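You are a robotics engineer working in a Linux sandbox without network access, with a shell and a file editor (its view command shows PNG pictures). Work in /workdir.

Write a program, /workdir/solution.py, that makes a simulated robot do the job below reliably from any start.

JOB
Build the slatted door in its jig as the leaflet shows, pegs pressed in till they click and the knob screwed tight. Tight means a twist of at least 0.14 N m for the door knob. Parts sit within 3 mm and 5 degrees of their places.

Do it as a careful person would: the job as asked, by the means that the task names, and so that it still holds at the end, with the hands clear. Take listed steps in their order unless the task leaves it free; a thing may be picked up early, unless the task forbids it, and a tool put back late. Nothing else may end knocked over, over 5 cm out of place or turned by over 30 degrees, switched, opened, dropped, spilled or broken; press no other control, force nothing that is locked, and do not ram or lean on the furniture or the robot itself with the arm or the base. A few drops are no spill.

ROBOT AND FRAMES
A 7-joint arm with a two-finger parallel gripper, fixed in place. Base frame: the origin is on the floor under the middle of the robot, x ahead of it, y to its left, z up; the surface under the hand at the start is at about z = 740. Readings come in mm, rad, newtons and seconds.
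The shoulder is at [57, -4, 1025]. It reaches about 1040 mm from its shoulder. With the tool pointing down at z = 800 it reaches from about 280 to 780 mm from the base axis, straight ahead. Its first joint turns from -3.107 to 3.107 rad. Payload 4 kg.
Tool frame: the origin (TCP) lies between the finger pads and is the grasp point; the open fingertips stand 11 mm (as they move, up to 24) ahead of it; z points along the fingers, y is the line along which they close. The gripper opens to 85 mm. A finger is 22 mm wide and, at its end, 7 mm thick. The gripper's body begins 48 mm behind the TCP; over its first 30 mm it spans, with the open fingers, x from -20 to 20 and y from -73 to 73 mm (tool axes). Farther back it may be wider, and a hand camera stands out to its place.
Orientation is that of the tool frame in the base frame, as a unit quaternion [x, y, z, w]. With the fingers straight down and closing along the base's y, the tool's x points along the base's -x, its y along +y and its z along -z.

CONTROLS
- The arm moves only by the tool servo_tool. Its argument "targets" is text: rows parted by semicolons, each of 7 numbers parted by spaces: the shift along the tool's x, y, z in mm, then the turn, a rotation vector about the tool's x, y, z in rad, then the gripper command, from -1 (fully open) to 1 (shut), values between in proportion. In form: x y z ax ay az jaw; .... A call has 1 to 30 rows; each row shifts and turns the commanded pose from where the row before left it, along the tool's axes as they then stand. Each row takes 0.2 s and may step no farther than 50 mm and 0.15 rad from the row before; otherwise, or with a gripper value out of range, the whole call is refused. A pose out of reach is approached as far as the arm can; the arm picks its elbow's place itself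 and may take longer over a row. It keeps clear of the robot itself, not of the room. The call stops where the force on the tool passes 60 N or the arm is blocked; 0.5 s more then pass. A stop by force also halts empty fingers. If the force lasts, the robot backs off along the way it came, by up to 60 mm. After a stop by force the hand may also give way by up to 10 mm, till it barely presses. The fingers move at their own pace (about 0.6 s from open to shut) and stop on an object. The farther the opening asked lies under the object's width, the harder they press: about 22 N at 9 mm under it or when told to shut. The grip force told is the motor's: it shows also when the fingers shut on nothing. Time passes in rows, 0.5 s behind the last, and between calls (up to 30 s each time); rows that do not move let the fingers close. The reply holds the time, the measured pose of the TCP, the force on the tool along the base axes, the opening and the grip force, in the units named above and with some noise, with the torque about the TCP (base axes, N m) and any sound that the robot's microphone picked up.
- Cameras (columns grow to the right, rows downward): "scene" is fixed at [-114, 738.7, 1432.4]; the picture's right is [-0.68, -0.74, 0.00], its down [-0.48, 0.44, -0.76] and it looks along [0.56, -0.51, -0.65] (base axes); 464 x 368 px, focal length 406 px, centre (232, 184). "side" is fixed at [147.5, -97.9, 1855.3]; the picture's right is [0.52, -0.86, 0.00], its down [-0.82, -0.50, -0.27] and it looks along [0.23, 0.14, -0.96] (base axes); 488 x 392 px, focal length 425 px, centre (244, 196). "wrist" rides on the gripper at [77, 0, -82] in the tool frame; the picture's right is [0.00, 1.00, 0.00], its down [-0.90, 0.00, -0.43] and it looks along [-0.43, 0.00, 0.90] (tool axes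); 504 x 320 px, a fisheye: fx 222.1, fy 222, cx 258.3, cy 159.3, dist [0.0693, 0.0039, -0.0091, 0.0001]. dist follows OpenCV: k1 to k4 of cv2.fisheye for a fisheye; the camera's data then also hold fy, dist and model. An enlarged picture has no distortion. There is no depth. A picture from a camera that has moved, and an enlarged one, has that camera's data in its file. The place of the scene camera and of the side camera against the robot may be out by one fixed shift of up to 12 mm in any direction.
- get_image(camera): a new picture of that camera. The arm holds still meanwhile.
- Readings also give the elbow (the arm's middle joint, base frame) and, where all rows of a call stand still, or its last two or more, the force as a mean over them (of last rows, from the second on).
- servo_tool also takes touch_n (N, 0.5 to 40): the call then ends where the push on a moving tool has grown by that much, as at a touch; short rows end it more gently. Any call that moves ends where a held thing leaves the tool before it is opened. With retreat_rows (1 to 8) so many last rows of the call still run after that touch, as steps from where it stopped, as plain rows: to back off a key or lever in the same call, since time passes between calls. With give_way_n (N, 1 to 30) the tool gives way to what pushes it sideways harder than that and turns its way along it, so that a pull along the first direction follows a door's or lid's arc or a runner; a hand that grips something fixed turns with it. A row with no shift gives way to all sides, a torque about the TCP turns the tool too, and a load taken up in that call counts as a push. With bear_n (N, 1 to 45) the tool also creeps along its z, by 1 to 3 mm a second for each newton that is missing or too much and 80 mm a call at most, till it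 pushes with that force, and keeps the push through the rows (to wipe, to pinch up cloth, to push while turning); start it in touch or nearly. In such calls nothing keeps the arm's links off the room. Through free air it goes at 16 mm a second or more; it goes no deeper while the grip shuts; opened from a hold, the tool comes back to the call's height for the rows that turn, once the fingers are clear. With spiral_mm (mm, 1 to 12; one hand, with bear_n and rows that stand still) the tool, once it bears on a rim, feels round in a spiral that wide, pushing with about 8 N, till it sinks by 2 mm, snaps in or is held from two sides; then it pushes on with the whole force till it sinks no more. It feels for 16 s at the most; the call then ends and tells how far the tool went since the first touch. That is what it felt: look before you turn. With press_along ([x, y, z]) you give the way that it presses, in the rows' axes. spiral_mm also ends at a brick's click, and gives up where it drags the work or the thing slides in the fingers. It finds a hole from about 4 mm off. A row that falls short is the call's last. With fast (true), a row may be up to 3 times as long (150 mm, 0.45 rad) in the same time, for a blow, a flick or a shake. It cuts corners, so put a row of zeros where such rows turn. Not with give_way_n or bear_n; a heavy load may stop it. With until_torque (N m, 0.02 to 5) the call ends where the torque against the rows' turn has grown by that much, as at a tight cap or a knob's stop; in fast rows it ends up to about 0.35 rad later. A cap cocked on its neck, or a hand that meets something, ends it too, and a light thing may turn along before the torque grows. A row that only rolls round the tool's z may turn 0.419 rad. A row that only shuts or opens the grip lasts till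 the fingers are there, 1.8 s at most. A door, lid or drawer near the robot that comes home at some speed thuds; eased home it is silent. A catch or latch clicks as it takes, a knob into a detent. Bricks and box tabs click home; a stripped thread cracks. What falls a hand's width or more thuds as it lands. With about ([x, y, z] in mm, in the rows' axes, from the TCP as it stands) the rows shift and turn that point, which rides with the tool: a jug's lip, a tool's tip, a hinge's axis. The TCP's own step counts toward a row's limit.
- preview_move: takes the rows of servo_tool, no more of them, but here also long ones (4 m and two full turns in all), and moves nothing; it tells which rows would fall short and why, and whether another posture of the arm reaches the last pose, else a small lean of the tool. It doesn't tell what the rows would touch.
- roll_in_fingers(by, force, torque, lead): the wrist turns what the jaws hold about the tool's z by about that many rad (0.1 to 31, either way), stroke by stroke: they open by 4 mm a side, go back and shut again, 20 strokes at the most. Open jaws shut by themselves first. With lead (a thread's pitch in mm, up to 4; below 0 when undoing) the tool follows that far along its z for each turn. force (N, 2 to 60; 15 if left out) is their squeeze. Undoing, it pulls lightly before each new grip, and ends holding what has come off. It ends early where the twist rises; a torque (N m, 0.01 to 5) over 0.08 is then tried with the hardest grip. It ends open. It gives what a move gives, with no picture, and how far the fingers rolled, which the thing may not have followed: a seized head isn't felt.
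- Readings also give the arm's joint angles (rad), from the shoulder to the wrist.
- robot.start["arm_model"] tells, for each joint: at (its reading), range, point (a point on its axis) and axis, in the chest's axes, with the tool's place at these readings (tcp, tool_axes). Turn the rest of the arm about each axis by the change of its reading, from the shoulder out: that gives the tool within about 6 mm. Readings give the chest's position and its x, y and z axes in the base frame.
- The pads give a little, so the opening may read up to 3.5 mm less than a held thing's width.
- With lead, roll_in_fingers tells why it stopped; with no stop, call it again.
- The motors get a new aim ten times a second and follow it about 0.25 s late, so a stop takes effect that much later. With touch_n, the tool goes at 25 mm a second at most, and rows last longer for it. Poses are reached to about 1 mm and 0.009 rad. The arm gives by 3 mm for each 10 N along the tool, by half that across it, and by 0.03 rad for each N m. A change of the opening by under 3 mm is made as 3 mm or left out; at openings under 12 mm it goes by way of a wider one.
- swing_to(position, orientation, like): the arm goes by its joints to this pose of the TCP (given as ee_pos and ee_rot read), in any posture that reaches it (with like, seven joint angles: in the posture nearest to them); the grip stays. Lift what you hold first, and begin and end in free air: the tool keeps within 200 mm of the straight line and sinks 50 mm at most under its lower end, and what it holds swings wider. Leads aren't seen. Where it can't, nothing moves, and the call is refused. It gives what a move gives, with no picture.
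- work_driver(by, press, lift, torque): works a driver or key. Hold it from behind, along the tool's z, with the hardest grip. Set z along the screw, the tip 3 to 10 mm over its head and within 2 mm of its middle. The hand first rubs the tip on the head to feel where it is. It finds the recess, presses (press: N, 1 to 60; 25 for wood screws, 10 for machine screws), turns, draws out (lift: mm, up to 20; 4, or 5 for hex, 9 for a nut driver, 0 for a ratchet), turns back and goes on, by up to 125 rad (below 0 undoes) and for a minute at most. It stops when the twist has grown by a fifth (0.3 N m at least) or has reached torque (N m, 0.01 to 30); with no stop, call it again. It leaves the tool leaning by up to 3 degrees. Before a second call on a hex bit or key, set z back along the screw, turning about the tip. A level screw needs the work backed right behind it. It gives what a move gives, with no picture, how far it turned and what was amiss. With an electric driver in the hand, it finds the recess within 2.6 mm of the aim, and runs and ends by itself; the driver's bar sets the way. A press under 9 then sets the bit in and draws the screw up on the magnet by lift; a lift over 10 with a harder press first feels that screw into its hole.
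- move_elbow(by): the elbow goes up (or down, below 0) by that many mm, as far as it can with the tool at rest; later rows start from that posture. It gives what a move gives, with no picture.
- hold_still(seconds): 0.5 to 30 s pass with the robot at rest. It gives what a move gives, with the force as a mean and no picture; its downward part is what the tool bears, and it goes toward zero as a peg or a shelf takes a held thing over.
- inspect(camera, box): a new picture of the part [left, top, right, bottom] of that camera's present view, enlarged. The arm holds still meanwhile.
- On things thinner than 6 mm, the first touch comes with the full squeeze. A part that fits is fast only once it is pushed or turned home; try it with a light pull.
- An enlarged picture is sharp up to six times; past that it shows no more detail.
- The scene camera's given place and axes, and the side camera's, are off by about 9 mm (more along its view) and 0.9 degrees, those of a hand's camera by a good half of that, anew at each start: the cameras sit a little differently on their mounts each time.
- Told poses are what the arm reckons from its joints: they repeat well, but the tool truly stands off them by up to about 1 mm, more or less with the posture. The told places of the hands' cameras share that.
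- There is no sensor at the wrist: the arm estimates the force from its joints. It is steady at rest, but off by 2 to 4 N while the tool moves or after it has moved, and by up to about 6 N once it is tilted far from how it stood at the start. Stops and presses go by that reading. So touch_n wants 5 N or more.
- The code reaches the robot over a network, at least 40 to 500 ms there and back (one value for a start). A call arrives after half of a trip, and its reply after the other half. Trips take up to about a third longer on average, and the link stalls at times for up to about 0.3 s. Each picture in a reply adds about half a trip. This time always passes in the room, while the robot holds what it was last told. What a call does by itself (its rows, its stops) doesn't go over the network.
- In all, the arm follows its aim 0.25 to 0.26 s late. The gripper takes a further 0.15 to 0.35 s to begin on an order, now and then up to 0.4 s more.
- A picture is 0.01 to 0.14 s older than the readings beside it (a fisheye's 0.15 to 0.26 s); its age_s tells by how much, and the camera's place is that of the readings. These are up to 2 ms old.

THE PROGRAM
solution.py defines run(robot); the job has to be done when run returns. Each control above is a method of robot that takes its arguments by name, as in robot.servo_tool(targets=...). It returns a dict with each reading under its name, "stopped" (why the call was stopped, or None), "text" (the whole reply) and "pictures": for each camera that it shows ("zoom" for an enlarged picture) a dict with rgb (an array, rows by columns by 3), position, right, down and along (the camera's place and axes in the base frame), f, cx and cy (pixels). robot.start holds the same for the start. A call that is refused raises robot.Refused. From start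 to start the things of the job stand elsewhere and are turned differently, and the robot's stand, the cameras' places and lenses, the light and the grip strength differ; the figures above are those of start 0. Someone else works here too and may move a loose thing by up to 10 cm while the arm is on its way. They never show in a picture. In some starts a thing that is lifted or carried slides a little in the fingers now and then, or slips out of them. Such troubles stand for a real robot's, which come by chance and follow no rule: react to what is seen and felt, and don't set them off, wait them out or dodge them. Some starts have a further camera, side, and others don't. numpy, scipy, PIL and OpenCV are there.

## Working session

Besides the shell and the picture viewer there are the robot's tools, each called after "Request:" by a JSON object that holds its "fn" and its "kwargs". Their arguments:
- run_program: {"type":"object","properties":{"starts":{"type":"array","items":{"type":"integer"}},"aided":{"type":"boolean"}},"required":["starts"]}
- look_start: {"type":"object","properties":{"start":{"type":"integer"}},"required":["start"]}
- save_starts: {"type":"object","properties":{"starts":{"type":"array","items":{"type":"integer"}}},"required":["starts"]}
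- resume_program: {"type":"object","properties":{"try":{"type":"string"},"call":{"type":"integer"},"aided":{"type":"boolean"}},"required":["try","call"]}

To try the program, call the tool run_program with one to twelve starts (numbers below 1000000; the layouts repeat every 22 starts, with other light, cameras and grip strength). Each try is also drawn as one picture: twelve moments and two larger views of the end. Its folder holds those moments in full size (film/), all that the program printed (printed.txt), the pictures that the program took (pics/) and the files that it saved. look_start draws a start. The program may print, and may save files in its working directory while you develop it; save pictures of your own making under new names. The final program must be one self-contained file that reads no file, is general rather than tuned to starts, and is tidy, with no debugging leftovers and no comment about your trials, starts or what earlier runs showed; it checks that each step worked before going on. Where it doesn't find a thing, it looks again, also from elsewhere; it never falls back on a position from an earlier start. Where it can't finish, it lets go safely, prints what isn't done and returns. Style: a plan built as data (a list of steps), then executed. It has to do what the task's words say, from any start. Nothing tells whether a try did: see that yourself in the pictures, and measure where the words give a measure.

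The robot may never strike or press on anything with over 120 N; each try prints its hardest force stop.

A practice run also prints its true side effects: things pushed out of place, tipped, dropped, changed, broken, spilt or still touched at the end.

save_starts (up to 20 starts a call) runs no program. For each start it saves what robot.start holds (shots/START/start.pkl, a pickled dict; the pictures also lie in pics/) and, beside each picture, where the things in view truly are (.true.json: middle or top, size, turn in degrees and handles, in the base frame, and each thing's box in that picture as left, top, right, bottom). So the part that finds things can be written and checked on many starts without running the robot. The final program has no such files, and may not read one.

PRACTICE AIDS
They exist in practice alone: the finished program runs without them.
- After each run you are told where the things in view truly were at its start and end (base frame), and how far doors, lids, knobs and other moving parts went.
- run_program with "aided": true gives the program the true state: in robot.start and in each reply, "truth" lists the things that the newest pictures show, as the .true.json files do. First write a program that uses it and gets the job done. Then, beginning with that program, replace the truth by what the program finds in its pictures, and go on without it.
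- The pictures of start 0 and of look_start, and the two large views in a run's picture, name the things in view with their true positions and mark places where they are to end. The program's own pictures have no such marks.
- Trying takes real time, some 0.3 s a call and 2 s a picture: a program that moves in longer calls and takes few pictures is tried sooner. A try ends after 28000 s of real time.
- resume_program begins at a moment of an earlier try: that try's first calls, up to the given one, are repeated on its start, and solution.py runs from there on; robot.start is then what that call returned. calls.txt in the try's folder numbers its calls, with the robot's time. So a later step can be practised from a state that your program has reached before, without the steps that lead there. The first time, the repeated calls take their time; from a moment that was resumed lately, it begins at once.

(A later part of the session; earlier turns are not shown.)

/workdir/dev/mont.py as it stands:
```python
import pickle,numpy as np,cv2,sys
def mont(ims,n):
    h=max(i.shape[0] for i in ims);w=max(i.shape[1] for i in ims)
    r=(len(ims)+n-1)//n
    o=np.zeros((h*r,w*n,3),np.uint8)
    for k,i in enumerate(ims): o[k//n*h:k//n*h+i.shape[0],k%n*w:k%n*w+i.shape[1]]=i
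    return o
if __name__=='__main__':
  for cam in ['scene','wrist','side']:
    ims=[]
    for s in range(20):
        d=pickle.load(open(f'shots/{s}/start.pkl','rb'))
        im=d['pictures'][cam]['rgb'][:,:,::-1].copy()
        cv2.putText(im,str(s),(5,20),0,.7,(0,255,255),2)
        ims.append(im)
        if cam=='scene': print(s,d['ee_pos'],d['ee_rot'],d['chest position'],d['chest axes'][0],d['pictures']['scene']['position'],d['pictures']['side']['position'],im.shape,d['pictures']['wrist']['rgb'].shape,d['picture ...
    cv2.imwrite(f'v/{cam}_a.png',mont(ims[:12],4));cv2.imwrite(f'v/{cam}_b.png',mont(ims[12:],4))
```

View /workdir/v/m1.png

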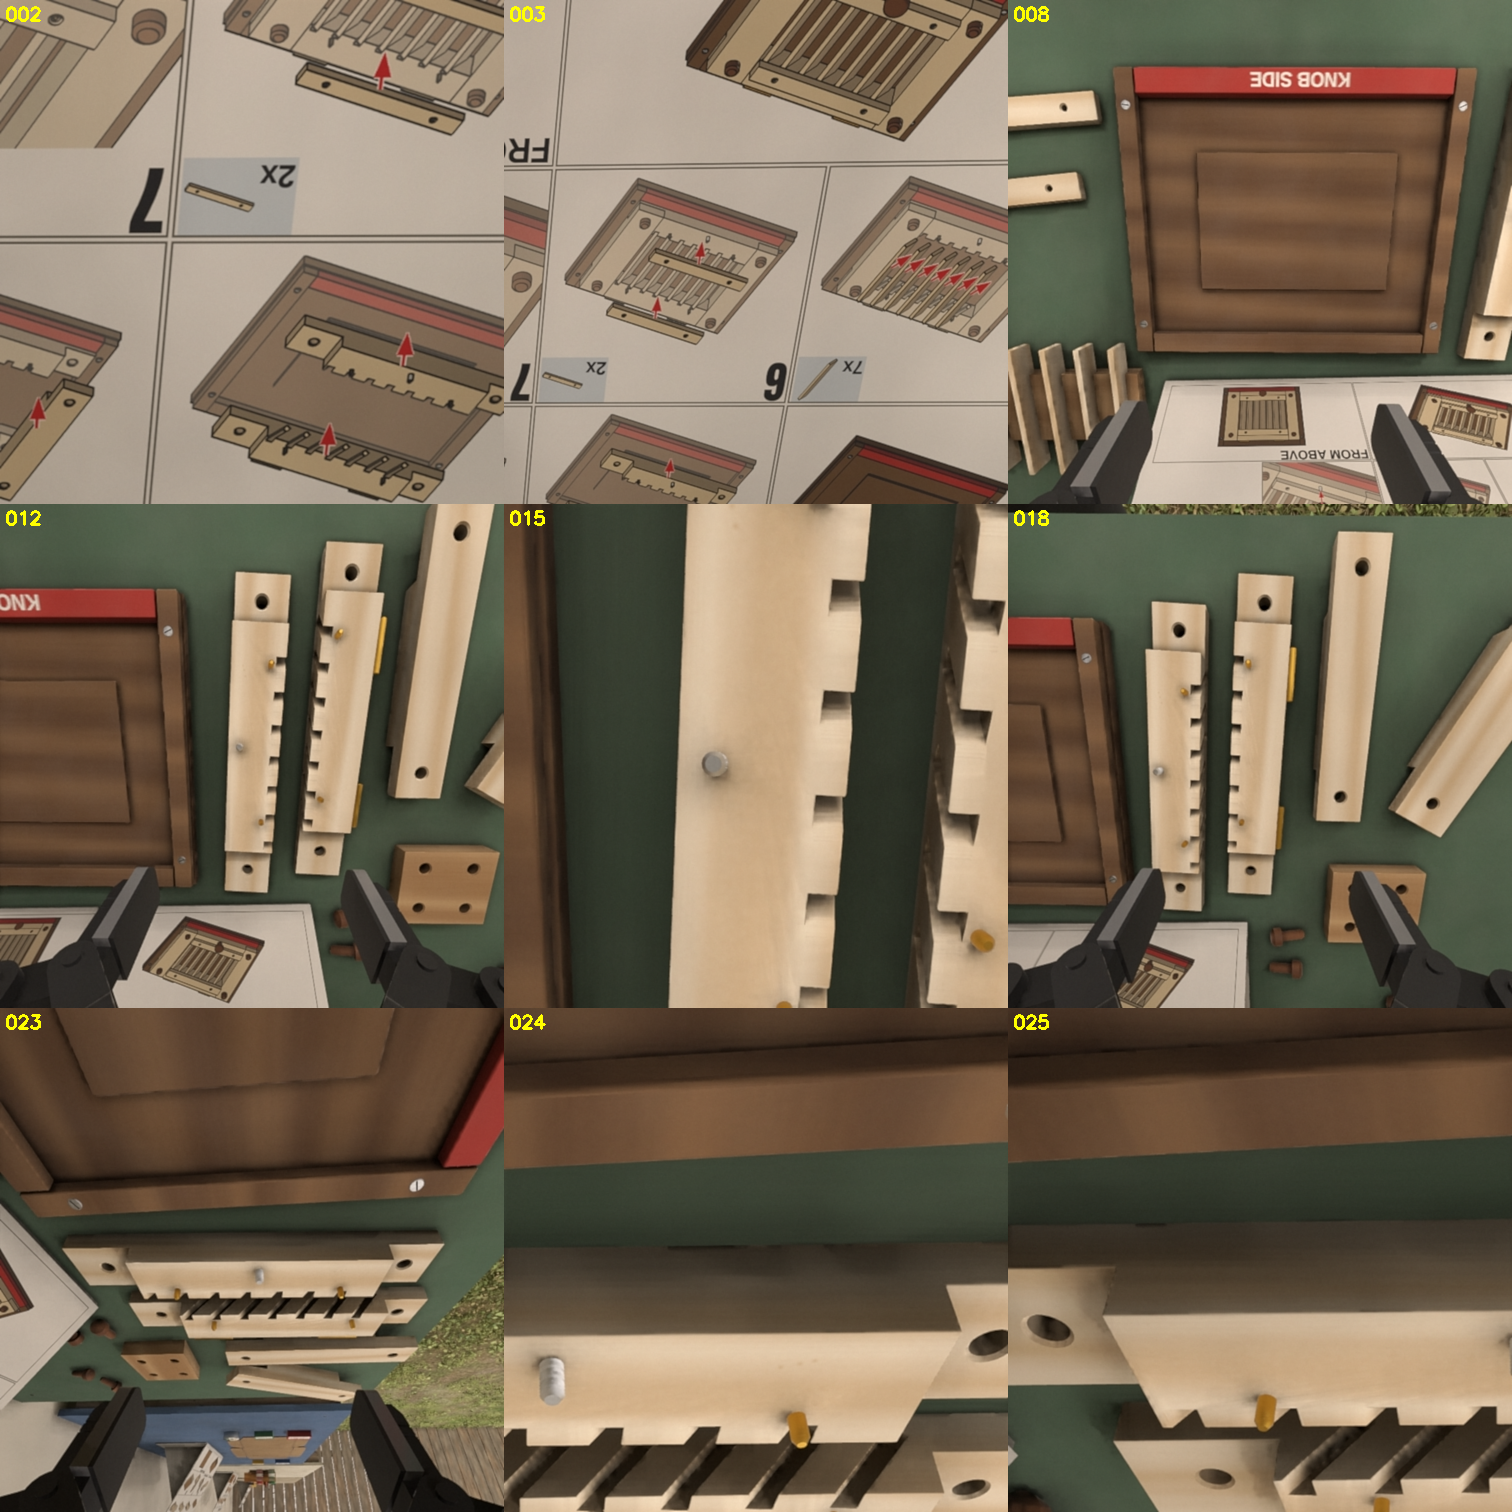

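View /workdir/v/m.png

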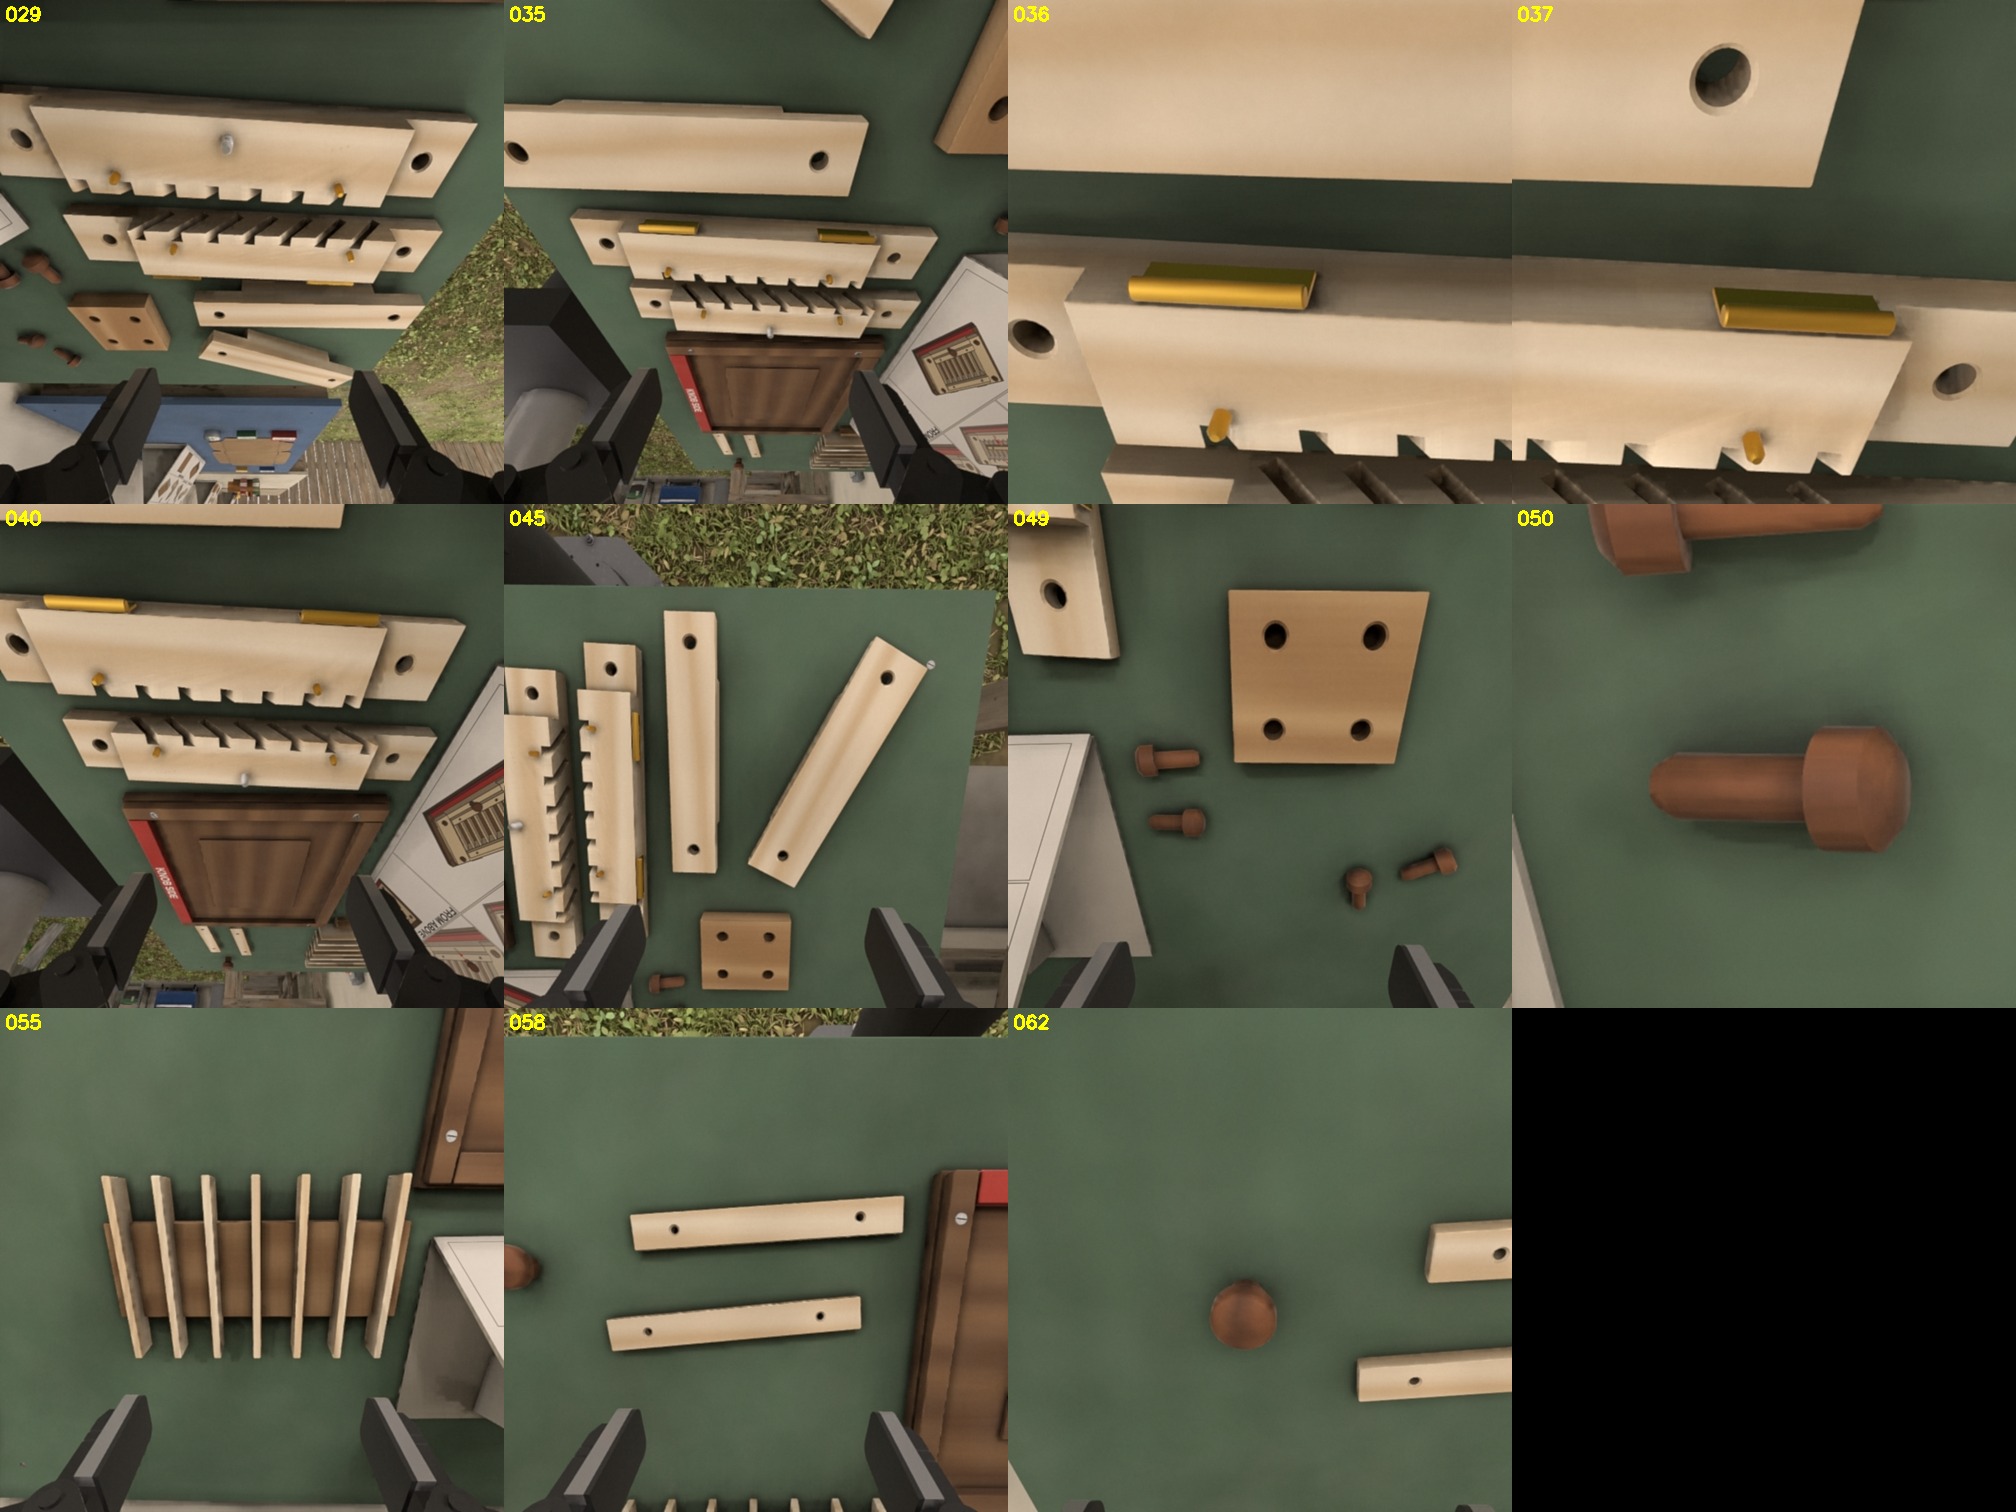

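```bash
cd /workdir; python3 - <<'E'
import json,glob,pickle,numpy as np
for s in range(20):
    T={}
    for f in glob.glob(f'shots/{s}/pics/*.true.json'):
        for t in json.load(open(f))['things']:
            T[(t['name'],tuple(t['centre']))]=t
    d=pickle.load(open(f'shots/{s}/start.pkl','rb'))
    print('==',s,d['joint angles'],d['arm_model']['point'][:2], d['chest position'])
    sl=[t for t in T.values() if t['name']=='door slat']
    sl.sort(key=lambda t:-t['centre'][1])
    o=[]
    for t in sorted(T.values(),key=lambda t:t['name']):
        if t['name']=='door slat' and t is not sl[0] and t is not sl[-1]: continue
        o.append('%s(%d,%d,%d|%d,%d)r%d'%(t['name'].replace('door ','').replace('walnut ','').replace('cover ',''),*t['centre'],t['yaw'],t['tilt'],np.hypot(t['centre'][0]-57,t['centre'][1])))
    print(' '.join(o))
    print(set((t['name'],tuple(t['size'])) for t in T.values()) if s<3 else '')
E
```

```text
== 0 [-0.696, 0.422, -1.107, 1.573, 0.382, 1.384, 2.695] [[60.0, 0.0, -128.4], [56.5, -4.1, 0.0]] [-0.0, -0.0, 1024.8]
strip(335,-232,745|-86,0)r362 strip(407,-256,745|-84,0)r433 slat(630,-135,762|-92,90)r588 slat(633,-345,762|-90,90)r671 hinge stile(410,340,760|-2,0)r490 knob stile(430,265,761|-3,0)r457 narrow rail(359,413,755|-91,0)r511 peg(706,504,747|60,80)r821 peg(683,550,747|-8,80)r833 peg(648,373,747|-135,80)r698 wide rail(374,535,755|-118,0)r621
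{('wide door rail', (50.0, 218.0, 30.0)), ('door slat', (28.0, 145.0, 6.0)), ('hinge stile', (282.0, 50.0, 39.0)), ('cover strip', (190.0, 24.0, 10.0)), ('narrow door rail', (40.0, 218.0, 30.0)), ('knob stile', (282.0, 44.0, 41.0)), ('walnut peg', (18.0, 18.0, 36.0))}
== 1 [-0.885, 0.267, 0.003, 1.499, -0.002, 1.377, -2.253] [[60.0, 0.0, -128.4], [55.8, -3.4, 0.0]] [0.0, 0.1, 1024.7]
strip(360,-400,745|-110,0)r501 strip(260,-349,745|73,0)r403 slat(497,-341,762|-141,90)r556 slat(543,-546,762|-140,90)r730 hinge stile(411,203,760|0,0)r408 knob stile(437,93,760|178,0)r391 narrow rail(362,292,755|-102,0)r422 peg(594,186,747|136,80)r568 peg(593,221,747|135,80)r579 peg(652,389,747|157,80)r710 wide rail(381,409,755|-79,0)r521
{('wide door rail', (50.0, 218.0, 30.0)), ('door slat', (28.0, 145.0, 6.0)), ('hinge stile', (282.0, 50.0, 39.0)), ('cover strip', (190.0, 24.0, 10.0)), ('narrow door rail', (40.0, 218.0, 30.0)), ('knob stile', (282.0, 44.0, 41.0)), ('walnut peg', (18.0, 18.0, 36.0))}
== 2 [-0.557, 0.463, -1.25, 1.44, 0.435, 1.552, 2.473] [[60.0, 0.0, -128.4], [57.2, -4.6, 0.0]] [-0.0, 0.0, 1024.7]
strip(381,-440,745|-83,0)r546 strip(443,-430,745|-83,0)r577 slat(577,-346,762|-140,90)r624 slat(639,-546,762|-140,90)r798 hinge stile(457,206,759|-179,0)r449 knob stile(461,115,761|-3,0)r420 narrow rail(423,279,755|-91,0)r460 peg(796,214,747|26,80)r769 peg(681,3,747|-112,80)r624 peg(724,84,747|125,80)r672 wide rail(432,376,755|74,0)r531
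{('wide door rail', (50.0, 218.0, 30.0)), ('door slat', (28.0, 145.0, 6.0)), ('hinge stile', (282.0, 50.0, 39.0)), ('cover strip', (190.0, 24.0, 10.0)), ('narrow door rail', (40.0, 218.0, 30.0)), ('knob stile', (282.0, 44.0, 41.0)), ('walnut peg', (18.0, 18.0, 36.0))}
== 3 [0.421, 0.518, 0.768, 1.449, -0.363, 1.321, -2.77] [[60.0, 0.0, -128.4], [62.2, -4.9, 0.0]] [-0.0, 0.1, 1024.8]
strip(335,-480,745|108,0)r554 strip(308,-265,745|-96,0)r365 slat(610,-296,762|-158,90)r627 slat(613,-506,762|-157,90)r751 hinge stile(473,251,760|0,0)r485 knob stile(490,175,761|-4,0)r467 narrow rail(424,322,755|-88,0)r488 peg(747,372,747|-2,80)r783 peg(666,295,747|69,80)r676 peg(648,458,747|31,80)r747 wide rail(480,483,755|111,0)r642

== 4 [0.414, 0.515, 0.803, 1.452, -0.374, 1.333, -2.728] [[60.0, 0.0, -128.4], [62.2, -4.9, 0.0]] [0.0, 0.2, 1024.8]
strip(582,-614,745|5,0)r807 strip(440,-449,745|93,0)r590 slat(552,-315,762|-158,90)r586 slat(568,-525,762|-157,90)r732 hinge stile(473,201,760|0,0)r462 knob stile(548,123,761|-3,0)r506 narrow rail(409,298,755|-88,0)r461 peg(586,451,747|131,80)r695 peg(623,421,747|147,80)r705 peg(786,279,747|-94,80)r780 wide rail(438,377,755|-87,0)r535

== 5 [0.122, 0.405, 0.763, 1.522, -0.284, 1.326, -2.473] [[60.0, 0.0, -128.4], [60.7, -5.3, 0.0]] [0.2, 0.2, 1024.7]
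strip(310,-70,745|75,0)r262 strip(335,-350,745|100,0)r446 slat(506,-260,762|-180,90)r518 slat(554,-464,762|-180,90)r679 hinge stile(527,291,760|-2,0)r552 knob stile(473,222,761|0,0)r471 narrow rail(418,372,755|-86,0)r518 peg(488,173,747|62,80)r464 peg(768,337,747|26,80)r786 peg(713,533,747|148,80)r845 wide rail(401,466,755|82,0)r579

== 6 [-0.527, 0.428, -1.147, 1.52, 0.391, 1.445, 2.506] [[60.0, 0.0, -128.4], [57.3, -4.6, 0.0]] [0.2, 0.1, 1024.9]
strip(331,-289,745|-105,0)r398 strip(532,-486,745|180,0)r679 slat(529,-208,762|-180,90)r515 slat(505,-417,762|-180,90)r612 hinge stile(423,301,760|0,0)r473 knob stile(403,231,761|-2,0)r416 narrow rail(376,363,755|-91,0)r483 peg(428,463,747|149,80)r593 peg(662,389,747|-96,80)r719 peg(313,512,747|-105,80)r572 wide rail(460,555,755|-89,0)r685

== 7 [-0.545, 0.393, 0.211, 1.562, -0.087, 1.196, -2.37] [[60.0, 0.0, -128.4], [57.2, -4.6, 0.0]] [-0.0, -0.1, 1024.7]
strip(634,-488,745|5,0)r755 strip(502,-251,745|-116,0)r510 slat(722,-168,762|-76,90)r685 slat(660,-369,762|-73,90)r706 hinge stile(526,329,760|-1,0)r572 knob stile(577,259,761|0,0)r580 narrow rail(527,397,755|-88,0)r615 peg(627,612,747|76,80)r836 peg(743,195,748|3,80)r713 peg(809,425,747|36,80)r863 wide rail(519,496,755|-84,0)r677

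== 8 [0.674, 0.305, -0.134, 1.676, 0.044, 1.164, 2.323] [[60.0, 0.0, -128.4], [63.4, -4.2, 0.0]] [-0.1, 0.0, 1024.7]
strip(320,-208,745|-89,0)r335 strip(398,-318,745|-107,0)r466 slat(544,-225,762|-158,90)r536 slat(575,-432,762|-157,90)r674 hinge stile(470,292,760|0,0)r505 knob stile(611,215,760|-1,0)r594 narrow rail(447,380,755|-90,0)r544 peg(699,301,747|142,80)r709 peg(640,321,747|170,80)r665 peg(625,560,747|113,80)r797 wide rail(412,526,755|63,0)r634

== 9 [-0.545, 0.536, -0.97, 1.557, 0.454, 1.29, 2.655] [[60.0, 0.0, -128.4], [57.2, -4.6, 0.0]] [0.1, 0.0, 1024.8]
strip(297,5,745|-83,0)r240 strip(394,-286,745|-83,0)r442 slat(555,-191,762|-158,90)r533 slat(617,-392,762|-156,90)r683 hinge stile(462,354,760|4,0)r537 knob stile(483,282,761|0,0)r510 narrow rail(413,430,755|-86,0)r558 peg(619,598,747|174,80)r820 peg(684,293,747|39,80)r692 peg(495,226,747|-155,80)r492 wide rail(375,573,755|139,0)r655

== 10 [-0.813, 0.257, 0.01, 1.487, -0.002, 1.398, -2.318] [[60.0, 0.0, -128.4], [56.1, -3.7, 0.0]] [-0.1, -0.2, 1025.0]
strip(338,-267,745|-65,0)r387 strip(441,-275,745|-91,0)r472 slat(576,-173,762|180,90)r547 slat(553,-382,762|180,90)r626 hinge stile(443,356,760|0,0)r525 knob stile(477,273,761|-1,0)r500 narrow rail(433,422,755|-90,0)r565 peg(705,317,747|-112,80)r721 peg(470,566,747|-142,80)r700 peg(402,216,747|36,80)r407 wide rail(433,497,755|-90,0)r623

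== 11 [-0.581, 0.44, -1.223, 1.447, 0.412, 1.539, 2.52] [[60.0, 0.0, -128.4], [57.0, -4.5, 0.0]] [-0.0, -0.0, 1024.9]
strip(502,-340,745|-78,0)r560 strip(413,-359,745|-80,0)r505 slat(703,-247,762|0,90)r691 slat(655,-451,762|0,90)r749 hinge stile(531,300,760|2,0)r560 knob stile(534,228,761|0,0)r528 narrow rail(476,375,755|-91,0)r562 peg(663,509,747|-61,80)r791 peg(603,175,747|153,80)r573 peg(747,420,747|-133,80)r807 wide rail(484,445,755|-93,0)r616

== 12 [-0.29, 0.398, -0.862, 1.702, 0.323, 1.19, 2.485] [[60.0, 0.0, -128.4], [58.5, -5.2, 0.0]] [0.0, -0.0, 1025.0]
strip(309,-181,745|93,0)r310 strip(435,-284,745|-100,0)r472 slat(575,-175,762|-158,90)r546 slat(569,-385,762|-157,90)r640 hinge stile(475,343,760|-2,0)r540 knob stile(472,267,760|1,0)r493 narrow rail(408,422,755|-90,0)r548 peg(720,407,747|27,80)r777 peg(652,301,747|124,80)r666 peg(777,326,747|63,80)r790 wide rail(414,561,755|-50,0)r664

== 13 [2.171, -0.752, 1.386, 1.541, 0.747, 1.717, 2.424] [[60.0, 0.0, -128.4], [64.4, 3.0, 0.0]] [-0.1, 0.0, 1024.7]
strip(350,-473,745|97,0)r556 strip(439,-527,745|93,0)r650 slat(549,-277,762|-158,90)r564 slat(587,-484,762|-157,90)r717 hinge stile(482,255,760|0,0)r495 knob stile(497,184,761|2,0)r476 narrow rail(409,342,755|-99,0)r490 peg(719,378,747|-114,80)r762 peg(771,229,747|-27,80)r749 peg(745,137,747|72,80)r701 wide rail(430,436,755|-82,0)r573

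== 14 [-0.443, 0.457, -1.047, 1.391, 0.393, 1.515, 2.564] [[60.0, 0.0, -128.4], [57.7, -4.9, 0.0]] [-0.1, -0.2, 1024.9]
strip(366,-300,745|64,0)r430 strip(377,-530,745|-149,0)r619 slat(536,-207,762|-94,90)r521 slat(520,-417,762|-91,90)r623 hinge stile(425,308,760|0,0)r479 knob stile(436,225,761|1,0)r440 narrow rail(374,385,755|-92,0)r498 peg(682,323,747|48,80)r703 peg(759,248,747|-28,80)r744 peg(445,472,747|16,80)r611 wide rail(391,542,755|83,0)r636

== 15 [-0.044, 0.244, 0.583, 1.522, -0.136, 1.415, -2.508] [[60.0, 0.0, -128.4], [59.8, -5.4, 0.0]] [0.1, -0.0, 1024.7]
strip(439,-366,745|78,0)r529 strip(363,-400,745|-88,0)r503 slat(563,-313,762|-158,90)r594 slat(569,-523,762|-157,90)r731 hinge stile(443,226,760|-1,0)r447 knob stile(456,152,761|0,0)r426 narrow rail(445,307,755|-90,0)r494 peg(769,431,747|-15,80)r832 peg(770,190,747|-135,80)r737 peg(383,498,747|-94,80)r595 wide rail(395,391,755|-88,0)r516

== 16 [0.305, 0.506, -0.387, 1.395, 0.194, 1.279, 2.436] [[60.0, 0.0, -128.4], [61.6, -5.1, 0.0]] [0.2, -0.0, 1024.7]
strip(495,66,745|-66,0)r442 strip(566,132,745|-35,0)r525 slat(585,297,762|-46,90)r605 slat(731,146,762|-112,90)r689 hinge stile(181,583,760|45,0)r596 knob stile(194,479,761|43,0)r498 narrow rail(61,572,755|-39,0)r572 peg(311,610,747|140,80)r660 peg(373,783,747|59,80)r844 peg(179,865,747|132,80)r873 wide rail(-4,686,755|106,0)r688

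== 17 [0.307, 0.51, 0.714, 1.447, -0.337, 1.307, -2.71] [[60.0, 0.0, -128.4], [61.6, -5.1, 0.0]] [0.2, 0.0, 1024.7]
strip(378,-553,745|96,0)r639 strip(326,-244,745|-82,0)r363 slat(461,-318,762|-180,90)r514 slat(527,-518,762|0,90)r699 hinge stile(449,239,760|1,0)r459 knob stile(430,163,760|-4,0)r407 narrow rail(418,319,755|-92,0)r481 peg(550,477,747|108,80)r685 peg(618,164,747|-31,80)r584 peg(681,223,747|167,80)r662 wide rail(445,386,755|-88,0)r547

== 18 [-0.962, 0.267, 0.003, 1.433, -0.002, 1.442, -2.176] [[60.0, 0.0, -128.4], [55.6, -3.1, 0.0]] [0.0, 0.1, 1025.0]
strip(431,-629,745|-148,0)r731 strip(338,-373,745|102,0)r467 slat(512,-315,762|-107,90)r553 slat(494,-524,762|-157,90)r682 hinge stile(476,192,760|-1,0)r460 knob stile(412,80,760|0,0)r363 narrow rail(433,272,755|-90,0)r464 peg(700,72,747|48,80)r647 peg(746,141,747|142,80)r703 peg(637,-6,747|-13,80)r580 wide rail(451,416,755|-37,0)r572

== 19 [-0.005, 0.241, 0.483, 1.578, -0.113, 1.353, -2.639] [[60.0, 0.0, -128.4], [60.0, -5.4, 0.0]] [0.1, 0.0, 1024.8]
strip(-91,-568,745|-30,0)r586 strip(229,-152,745|-147,0)r229 slat(139,-400,762|-142,90)r408 slat(69,-598,762|-142,90)r598 hinge stile(560,-59,760|-45,0)r506 knob stile(469,-88,761|-48,0)r421 narrow rail(560,49,755|-135,0)r505 peg(614,-205,747|77,80)r593 peg(738,111,747|95,80)r689 peg(688,128,747|98,80)r643 wide rail(622,80,755|-135,0)r570
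```

```bash
cd /workdir; python3 - <<'E'
import json,glob,pickle,numpy as np
from scipy.spatial.transform import Rotation as Ro
np.set_printoptions(precision=3,suppress=True,linewidth=200)
for s in range(20):
    d=pickle.load(open(f'shots/{s}/start.pkl','rb'))
    w=d['pictures']['wrist'];Q=Ro.from_quat(d['ee_rot'])
    cp=Q.inv().apply(w['position']-d['ee_pos']);cR=Q.inv().as_matrix()@np.array([w['right'],w['down'],w['along']]).T
    N=np.array([[0,1,0],[-.9,0,-.43],[-.43,0,.9]]).T
    am=d['arm_model']
    print(s,cp,np.degrees((Ro.from_matrix(cR)*Ro.from_matrix(N).inv()).as_rotvec()),w['f'],w['fy'],w['cx'],w['cy'],w['dist'],np.array(am['tcp'])+d['chest position']-d['ee_pos'],d['grip_width'])
E
python3 - <<'E'
import cv2,sys,pickle
sys.path.insert(0,'/workdir/dev')
from mont import mont
ims=[]
for s in [1,2,5,7,9,13,16,18,19]:
    d=pickle.load(open(f'/workdir/shots/{s}/start.pkl','rb'))
    im=d['pictures']['side']['rgb'][:,:,::-1].copy();cv2.putText(im,str(s),(5,20),0,.7,(0,255,255),2);ims.append(im)
cv2.imwrite('/workdir/v/m.png',mont(ims,3))
E
```

```text
0 [ 78.3  -0.5 -81.9] [-0.005  0.09  -0.085] 222.1 222.0 258.3 159.3 [ 0.069  0.004 -0.009  0.   ] [ 0.  -0.2 -0.1] 85.2
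1 [ 75.464   0.364 -81.849] [ 0.131  0.045 -0.003] 222.1 222.0 258.3 159.3 [ 0.069  0.004 -0.009  0.   ] [ 0.1  0.1 -0.1] 85.1
2 [ 78.029  -0.9   -82.189] [-0.024  0.127  0.029] 222.1 222.0 258.3 159.3 [ 0.069  0.004 -0.009  0.   ] [ 0.1 -0.3  0. ] 85.1
3 [ 77.498   1.055 -81.8  ] [0.106 0.031 0.033] 222.1 222.0 258.3 159.3 [ 0.069  0.004 -0.009  0.   ] [ 0.1  0.  -0.1] 85.2
4 [ 77.6   0.5 -81.8] [-0.047  0.023 -0.014] 222.1 222.0 258.3 159.3 [ 0.069  0.004 -0.009  0.   ] [ 0.1 -0.1  0. ] 85.3
5 [ 76.539  -1.347 -82.153] [0.114 0.063 0.092] 222.1 222.0 258.3 159.3 [ 0.069  0.004 -0.009  0.   ] [ 0.1  0.1 -0.1] 85.3
6 [ 77.1    -1.037 -81.602] [ 0.105 -0.069 -0.116] 222.1 222.0 258.3 159.3 [ 0.069  0.004 -0.009  0.   ] [ 0.2 -0.  -0.1] 85.1
7 [ 78.    0.1 -81.9] [-0.023  0.002  0.034] 222.1 222.0 258.3 159.3 [ 0.069  0.004 -0.009  0.   ] [ 0.  -0.1 -0.1] 85.1
8 [ 77.7   0.2 -81.9] [-0.047 -0.     0.022] 222.1 222.0 258.3 159.3 [ 0.069  0.004 -0.009  0.   ] [-0.1  0.2  0.1] 85.0
9 [ 75.7   0.7 -81.9] [0.049 0.082 0.051] 222.1 222.0 258.3 159.3 [ 0.069  0.004 -0.009  0.   ] [ 0.1 -0.2 -0.2] 85.3
10 [ 75.7   0.2 -81.9] [ 0.041  0.018 -0.006] 222.1 222.0 258.3 159.3 [ 0.069  0.004 -0.009  0.   ] [ 0.  -0.2  0.3] 85.2
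11 [ 78.    0.  -82.2] [ 0.16   0.064 -0.121] 222.1 222.0 258.3 159.3 [ 0.069  0.004 -0.009  0.   ] [ 0.1 -0.2  0.3] 85.3
12 [ 75.636   0.864 -82.05 ] [ 0.081  0.045 -0.065] 222.1 222.0 258.3 159.3 [ 0.069  0.004 -0.009  0.   ] [ 0.1 -0.2  0.1] 85.2
13 [ 76.337  -0.3   -81.653] [-0.026  0.14   0.034] 222.1 222.0 258.3 159.3 [ 0.069  0.004 -0.009  0.   ] [-0.2 -0.1 -0.1] 85.3
14 [ 77.202  -1.046 -81.8  ] [-0.05   0.108 -0.011] 222.1 222.0 258.3 159.3 [ 0.069  0.004 -0.009  0.   ] [-0.  -0.5  0.1] 85.1
15 [ 77.9     0.156 -81.7  ] [ 0.003 -0.021  0.023] 222.1 222.0 258.3 159.3 [ 0.069  0.004 -0.009  0.   ] [ 0.  -0.2 -0.1] 85.2
16 [ 75.9   1.  -82. ] [-0.029 -0.059 -0.058] 222.1 222.0 258.3 159.3 [ 0.069  0.004 -0.009  0.   ] [ 0.2 -0.1  0. ] 85.2
17 [ 77.139  -0.746 -81.554] [-0.024  0.058  0.022] 222.1 222.0 258.3 159.3 [ 0.069  0.004 -0.009  0.   ] [ 0.3 -0.3 -0.4] 85.3
18 [ 80.2   0.9 -80.4] [-0.113 -0.005 -0.058] 222.1 222.0 258.3 159.3 [ 0.069  0.004 -0.009  0.   ] [-0.2  0.   0.3] 85.3
19 [ 75.6  -0.7 -82.1] [-0.029  0.069 -0.04 ] 222.1 222.0 258.3 159.3 [ 0.069  0.004 -0.009  0.   ] [0.2 0.2 0.1] 85.1
```

View /workdir/v/m.png

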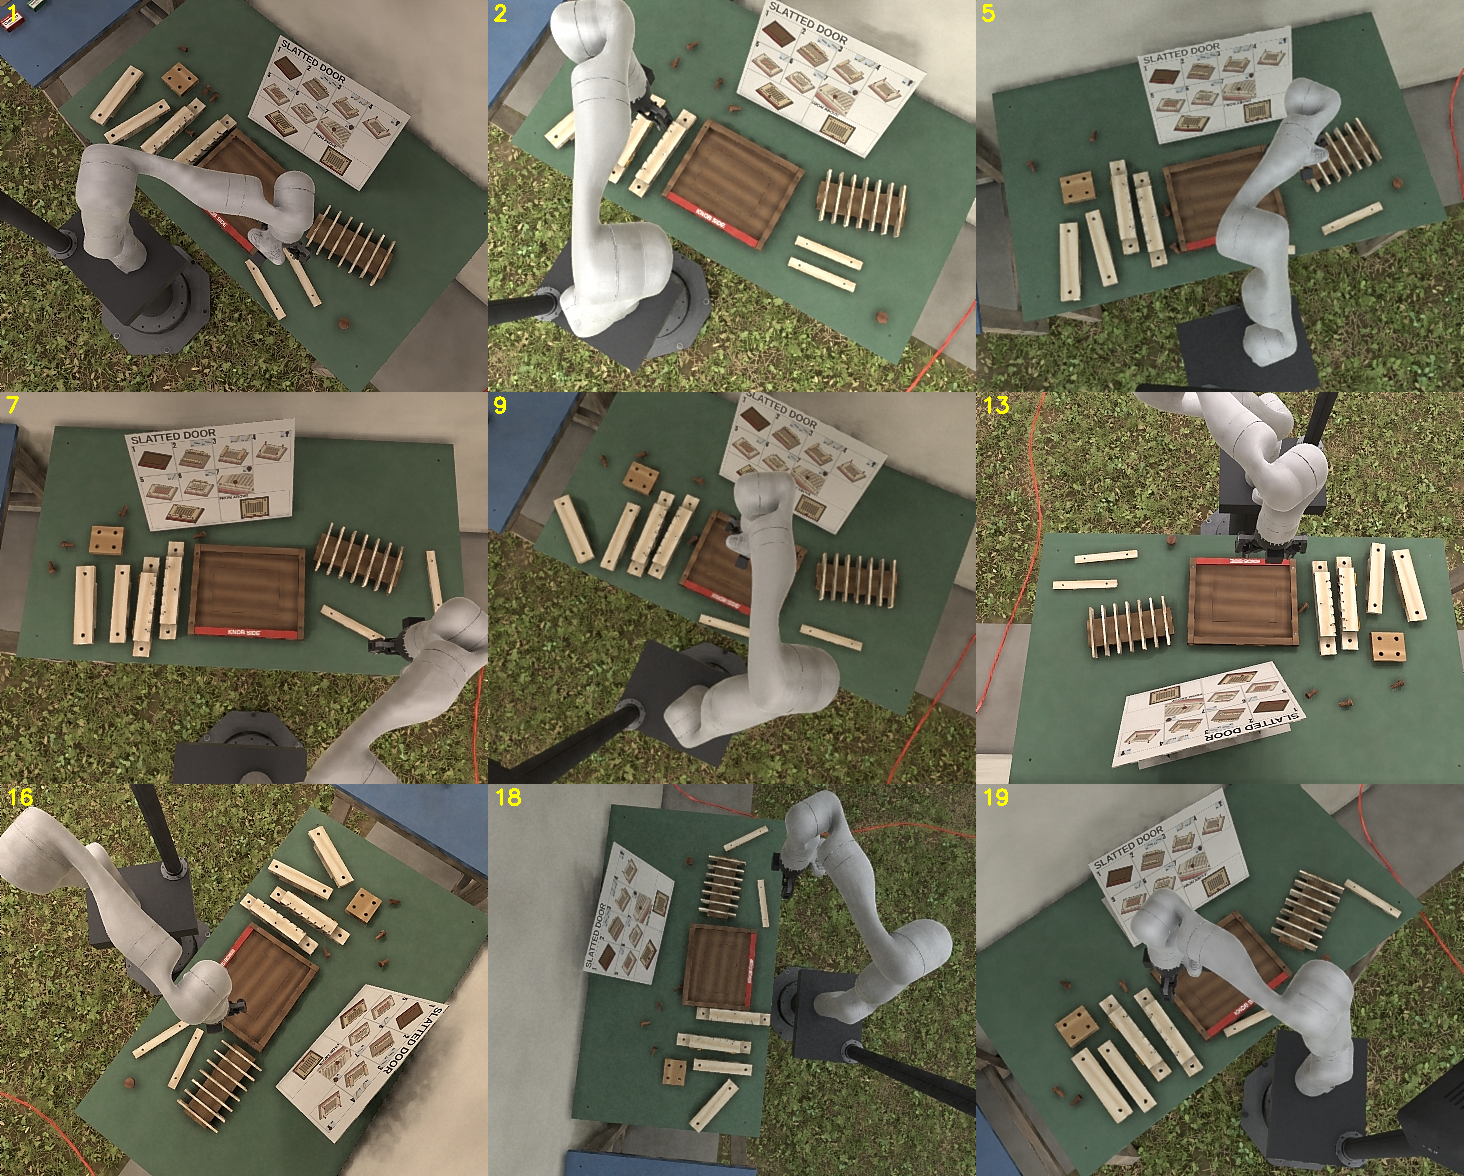

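```bash
mkdir -p /workdir/dev/src; cd /workdir; cat > dev/x_base.py <<'E'
import numpy as np, cv2, pickle, time
from scipy.spatial.transform import Rotation
np.set_printoptions(precision=2,suppress=True,linewidth=200)
def rot(v): return Rotation.from_rotvec(v).as_matrix()
def rotvec(m): return Rotation.from_matrix(m).as_rotvec()
def rz(a): return rot([0,0,a])
def frame(p=(0,0,0),r=np.eye(3)):
    t=np.eye(4);t[:3,:3]=r;t[:3,3]=p;return t
DOWN=np.diag([-1.,1,-1])
SH=np.array([60.,0,1025])
def stance(T,near=np.pi):
    p=T[:3,3]-SH;az=np.arctan2(p[1],p[0]);R=rz(-az)@T[:3,:3]
    ax=np.cross([0,0,-1],R[:,2]);n=np.linalg.norm(ax)
    lean=ax/max(n,1e-9)*np.arctan2(n,-R[2,2])
    M=rot(-lean)@R@DOWN
    spin=np.arctan2(M[1,0],M[0,0]);spin=near+(spin-near+np.pi)%(2*np.pi)-np.pi
    return np.array([np.hypot(p[0],p[1]),az,T[2,3],lean[0],lean[1],spin])
def unstance(s):
    r,az,z,a,b,spin=s
    return frame([SH[0]+r*np.cos(az),r*np.sin(az),z],rz(az)@rot([a,b,0])@rz(spin)@DOWN)
def posture(T):
    w=T[:3,3]-309.5*T[:3,2]-SH;d=np.linalg.norm(w);a,b=420.8,314.4
    q1=np.arctan2(w[1],w[0]);q4=np.arccos(np.clip((d*d-a*a-b*b)/(2*a*b),-1,1))
    q2=np.arctan2(np.hypot(w[0],w[1]),w[2])-np.arctan2(b*np.sin(q4),a+b*np.cos(q4))
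    M=rot([0,-q2-q4,0])@rz(-q1)@T[:3,:3]@rz(np.pi)
    e=Rotation.from_matrix(M).as_euler('ZYZ')
    return np.array([q1,q2,0,q4,-e[0],e[1],-e[2]])
class Arm:
    def __init__(s,robot):
        s.r=robot;s.take(robot.start);s.jaw=-1;s.pics=[]
    def take(s,r):
        s.s=r;s.T=frame(r['ee_pos'],Rotation.from_quat(r['ee_rot']).as_matrix());s.q=np.array(r['joint angles']);return r
    def send(s,path,jaw=None,**kw):
        if jaw is not None:s.jaw=jaw
        rows=[];a=s.T
        for b in path:
            d=np.linalg.inv(a)@b;a=b
            rows.append(' '.join('%.4f'%v for v in [*d[:3,3],*rotvec(d[:3,:3]),s.jaw]))
        for i in range(0,len(rows),30):
            s.take(s.r.servo_tool(targets=';'.join(rows[i:i+30]),**kw))
        e=np.linalg.inv(s.T)@path[-1]
        print('t',s.s['t'],'n',len(path),'at',s.T[:3,3],'err',path[-1][:3,3]-s.T[:3,3],rotvec(e[:3,:3])*1000,'q',s.q,'dq',s.q-posture(s.T),'F',s.s['ft_force'],s.s['stopped'])
    def travel(s,T,**kw):
        a=stance(s.T,s.q[6]+np.pi);b=stance(T)
        for n in range(1,200):
            path=[unstance(a+(b-a)*i/n) for i in range(n+1)]
            d=[np.linalg.inv(u)@v for u,v in zip(path,path[1:])]
            if max(np.linalg.norm(x[:3,3]) for x in d)<48 and max(np.linalg.norm(rotvec(x[:3,:3])) for x in d)<.145:break
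        s.send(path[1:],**kw)
    def swing(s,T):
        s.take(s.r.swing_to(position=T[:3,3].tolist(),orientation=Rotation.from_matrix(T[:3,:3]).as_quat().tolist(),like=posture(T).tolist()))
        print('swing',s.s['t'],s.T[:3,3],T[:3,3],s.q,posture(T))
    def shot(s,box=None,tag=''):
        t=time.time()
        p=s.r.inspect(camera='wrist',box=box)['pictures']['zoom'] if box else s.r.get_image(camera='wrist')['pictures']['wrist']
        p=dict(p);p['T']=s.T;p['tag']=tag;p['grip']=s.s['grip_width'];p['q']=s.q
        R=np.array([p['right'],p['down'],p['along']]).T
        print('  pic',tag,(np.linalg.inv(s.T)@[*p['position'],1])[:3],rotvec(s.T[:3,:3].T@R)*1000,p['f'],p['cx'],p['cy'],p['age_s'],round(time.time()-t,1))
        s.pics.append(p);return p
    def save(s): pickle.dump(s.pics,open('pics.pkl','wb'))
E
cat > dev/t2.py <<'E'
def run(robot):
    a=Arm(robot);t0=time.time()
    a.travel(frame(a.T[:3,3]*[1,1,0]+[0,0,1150],a.T[:3,:3])) if 0 else a.send([frame(a.T[:3,3]+[0,0,(1130-a.T[2,3])*i/4],a.T[:3,:3]) for i in range(1,5)])
    az=stance(a.T)[1]
    a.swing(unstance([450,az,1130,0,-.3,np.pi]))
    for az in (-1.2,-.6,0,.6,1.2):
        a.travel(unstance([500,az,1100,0,-.44,np.pi]))
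        a.shot(tag='raw');a.shot([110,0,406,290],tag='survey')
    a.travel(unstance([420,0,900,0,0,np.pi]))
    for spin in (np.pi,np.pi/2,.4,np.pi,3*np.pi/2,5.9):
        T=unstance([420,0.03,880,0,0,spin])
        a.travel(T);a.send([T]);a.send([T]);a.shot([90,0,426,300],tag='jig')
    T=unstance([420,0.03,830,0,0,np.pi/2])
    a.travel(T);a.send([T])
    for d in (.2,.4,.6,1,1.2,2,1.8,1.6,0):
        a.send([frame([d,0,0])@T])
    a.send([a.T]);a.send([a.T]);
    for j in (-1,-.5,0,.4,.6,.8,1):
        a.send([a.T],jaw=j);print(a.s['grip_width'],a.s['gripper_force']);a.shot([130,100,386,319],tag='fingers')
    a.send([a.T],jaw=-1)
    a.save();print('real',time.time()-t0)
E
cat dev/x_base.py dev/t2.py > solution.py
```

```text
(no output)
```

Request:
{"fn": "run_program", "kwargs": {"starts": [0]}}

```text
start 0: the program ran to its end; ended at 80 s after 70 calls; force stops 0; side effects: none; picture: runs/006_start0/film.png
truly, at the start (base frame, mm): knob stile middle [430.0, 265.0, 761.0], turned -3.0 degrees; hinge stile middle [410.0, 340.0, 760.0], turned -2.0 degrees; narrow door rail middle [359.0, 413.0, 755.0], turned -91.0 degrees; wide door rail middle [374.0, 535.0, 755.0], turned -118.0 degrees; door slat middle [630.0, -135.0, 762.0], turned -92.0 degrees; door slat middle [630.0, -170.0, 762.0], turned -92.0 degrees; door slat middle [631.0, -205.0, 762.0], turned -89.0 degrees; door slat middle [632.0, -240.0, 762.0], turned -89.0 degrees; door slat middle [632.0, -275.0, 762.0], turned -89.0 degrees; door slat middle [633.0, -310.0, 762.0], turned -89.0 degrees; door slat middle [633.0, -345.0, 762.0], turned -90.0 degrees; cover strip middle [335.0, -232.0, 745.0], turned -86.0 degrees; cover strip middle [407.0, -256.0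, 745.0], turned -84.0 degrees; walnut peg middle [706.0, 504.0, 747.0], turned 60.0 degrees; walnut peg middle [683.0, 550.0, 747.0], turned -8.0 degrees; walnut peg middle [648.0, 373.0, 747.0], turned -135.0 degrees
truly, at the end (base frame, mm): knob stile middle [430.0, 265.0, 761.0], turned -3.0 degrees; hinge stile middle [410.0, 340.0, 760.0], turned -2.0 degrees; narrow door rail middle [359.0, 413.0, 755.0], turned -91.0 degrees; wide door rail middle [374.0, 535.0, 755.0], turned -118.0 degrees; door slat middle [630.0, -135.0, 762.0], turned -92.0 degrees; door slat middle [630.0, -170.0, 762.0], turned -92.0 degrees; door slat middle [631.0, -205.0, 762.0], turned -89.0 degrees; door slat middle [632.0, -240.0, 762.0], turned -89.0 degrees; door slat middle [632.0, -275.0, 762.0], turned -89.0 degrees; door slat middle [633.0, -310.0, 762.0], turned -89.0 degrees; door slat middle [633.0, -345.0, 762.0], turned -90.0 degrees; cover strip middle [335.0, -232.0, 745.0], turned -86.0 degrees; cover strip middle [407.0, -256.0, 745.0], turned -84.0 degrees; walnut peg middle [706.0, 504.0, 747.0], turned 60.0 degrees; walnut peg middle [683.0, 550.0, 747.0], turned -8.0 degrees; walnut peg middle [648.0, 373.0, 747.0], turned -135.0 degrees
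, 1.1, 0.7] None
t 69.7 n 1 at [479.9  12.8 829.3] err [0.2 0.1 0.1] [0. 0. 0.] q [ 0.35  0.58  0.45  1.92 -0.36  0.72 -1.22] dq [ 0.31  0.03  0.45  0.01 -0.37  0.04  0.35] F [1.3, 0.9, 0.8] None
t 70.5 n 1 at [479.9  12.8 829.3] err [0. 0. 0.] [0. 0. 0.] q [ 0.35  0.58  0.45  1.92 -0.36  0.72 -1.22] dq [ 0.31  0.03  0.45  0.01 -0.37  0.04  0.35] F [1.3, 1.0, 0.8] None
t 71.3 n 1 at [479.9  12.8 829.3] err [0. 0. 0.] [0. 0. 0.] q [ 0.35  0.58  0.45  1.92 -0.36  0.72 -1.22] dq [ 0.31  0.03  0.45  0.01 -0.37  0.04  0.35] F [1.3, 0.9, 0.8] None
85.2 0.0
  pic fingers [ 77.19   1.2  -82.26] [-350.1  -347.82 1543.88] 335.5 252.5 144.7 0.21 1.1
t 72.6 n 1 at [479.9  12.8 829.3] err [0. 0. 0.] [0. 0. 0.] q [ 0.35  0.58  0.45  1.92 -0.36  0.72 -1.22] dq [ 0.31  0.03  0.45  0.01 -0.37  0.04  0.35] F [1.4, 0.9, 0.8] None
64.0 0.0
  pic fingers [ 77.19   1.2  -82.26] [-350.15 -347.78 1543.94] 335.5 252.5 144.7 0.222 0.8
t 73.8 n 1 at [479.9  12.8 829.3] err [0. 0. 0.] [0. 0. 0.] q [ 0.35  0.58  0.45  1.92 -0.36  0.72 -1.22] dq [ 0.31  0.03  0.45  0.01 -0.37  0.04  0.35] F [1.3, 0.9, 0.7] None
42.0 0.0
  pic fingers [ 77.19   1.2  -82.26] [-350.15 -347.78 1543.94] 335.5 252.5 144.7 0.215 0.8
t 74.9 n 1 at [479.9  12.8 829.3] err [0. 0. 0.] [0. 0. 0.] q [ 0.35  0.58  0.45  1.92 -0.36  0.72 -1.22] dq [ 0.31  0.03  0.45  0.01 -0.37  0.04  0.35] F [1.4, 0.9, 0.8] None
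25.2 0.2
  pic fingers [ 77.19   1.2  -82.26] [-350.11 -347.82 1543.93] 335.5 252.5 144.7 0.218 0.8
t 76.4 n 1 at [479.9  12.8 829.3] err [0. 0. 0.] [0. 0. 0.] q [ 0.35  0.58  0.45  1.92 -0.36  0.72 -1.22] dq [ 0.31  0.03  0.45  0.01 -0.37  0.04  0.35] F [1.4, 0.9, 0.8] None
17.2 0.0
  pic fingers [ 77.19   1.2  -82.26] [-350.1  -347.82 1543.88] 335.5 252.5 144.7 0.21 0.9
t 77.6 n 1 at [479.9  12.8 829.3] err [0. 0. 0.] [0. 0. 0.] q [ 0.35  0.58  0.45  1.92 -0.36  0.72 -1.22] dq [ 0.31  0.03  0.45  0.01 -0.37  0.04  0.35] F [1.3, 0.9, 0.7] None
8.4 0.0
  pic fingers [ 77.19   1.2  -82.26] [-350.11 -347.82 1543.93] 335.5 252.5 144.7 0.209 0.8
t 78.9 n 1 at [479.9  12.8 829.3] err [0. 0. 0.] [0. 0. 0.] q [ 0.35  0.58  0.45  1.92 -0.36  0.72 -1.22] dq [ 0.31  0.03  0.45  0.01 -0.37  0.04  0.35] F [1.4, 0.9, 0.7] None
0.0 16.4
  pic fingers [ 77.19   1.2  -82.26] [-350.1  -347.82 1543.88] 335.5 252.5 144.7 0.202 0.8
t 80.4 n 1 at [479.9  12.8 829.3] err [0. 0. 0.] [0. 0. 0.] q [ 0.35  0.58  0.45  1.92 -0.36  0.72 -1.22] dq [ 0.31  0.03  0.45  0.01 -0.37  0.04  0.35] F [1.4, 0.9, 0.8] None
real 70.11073970794678
```

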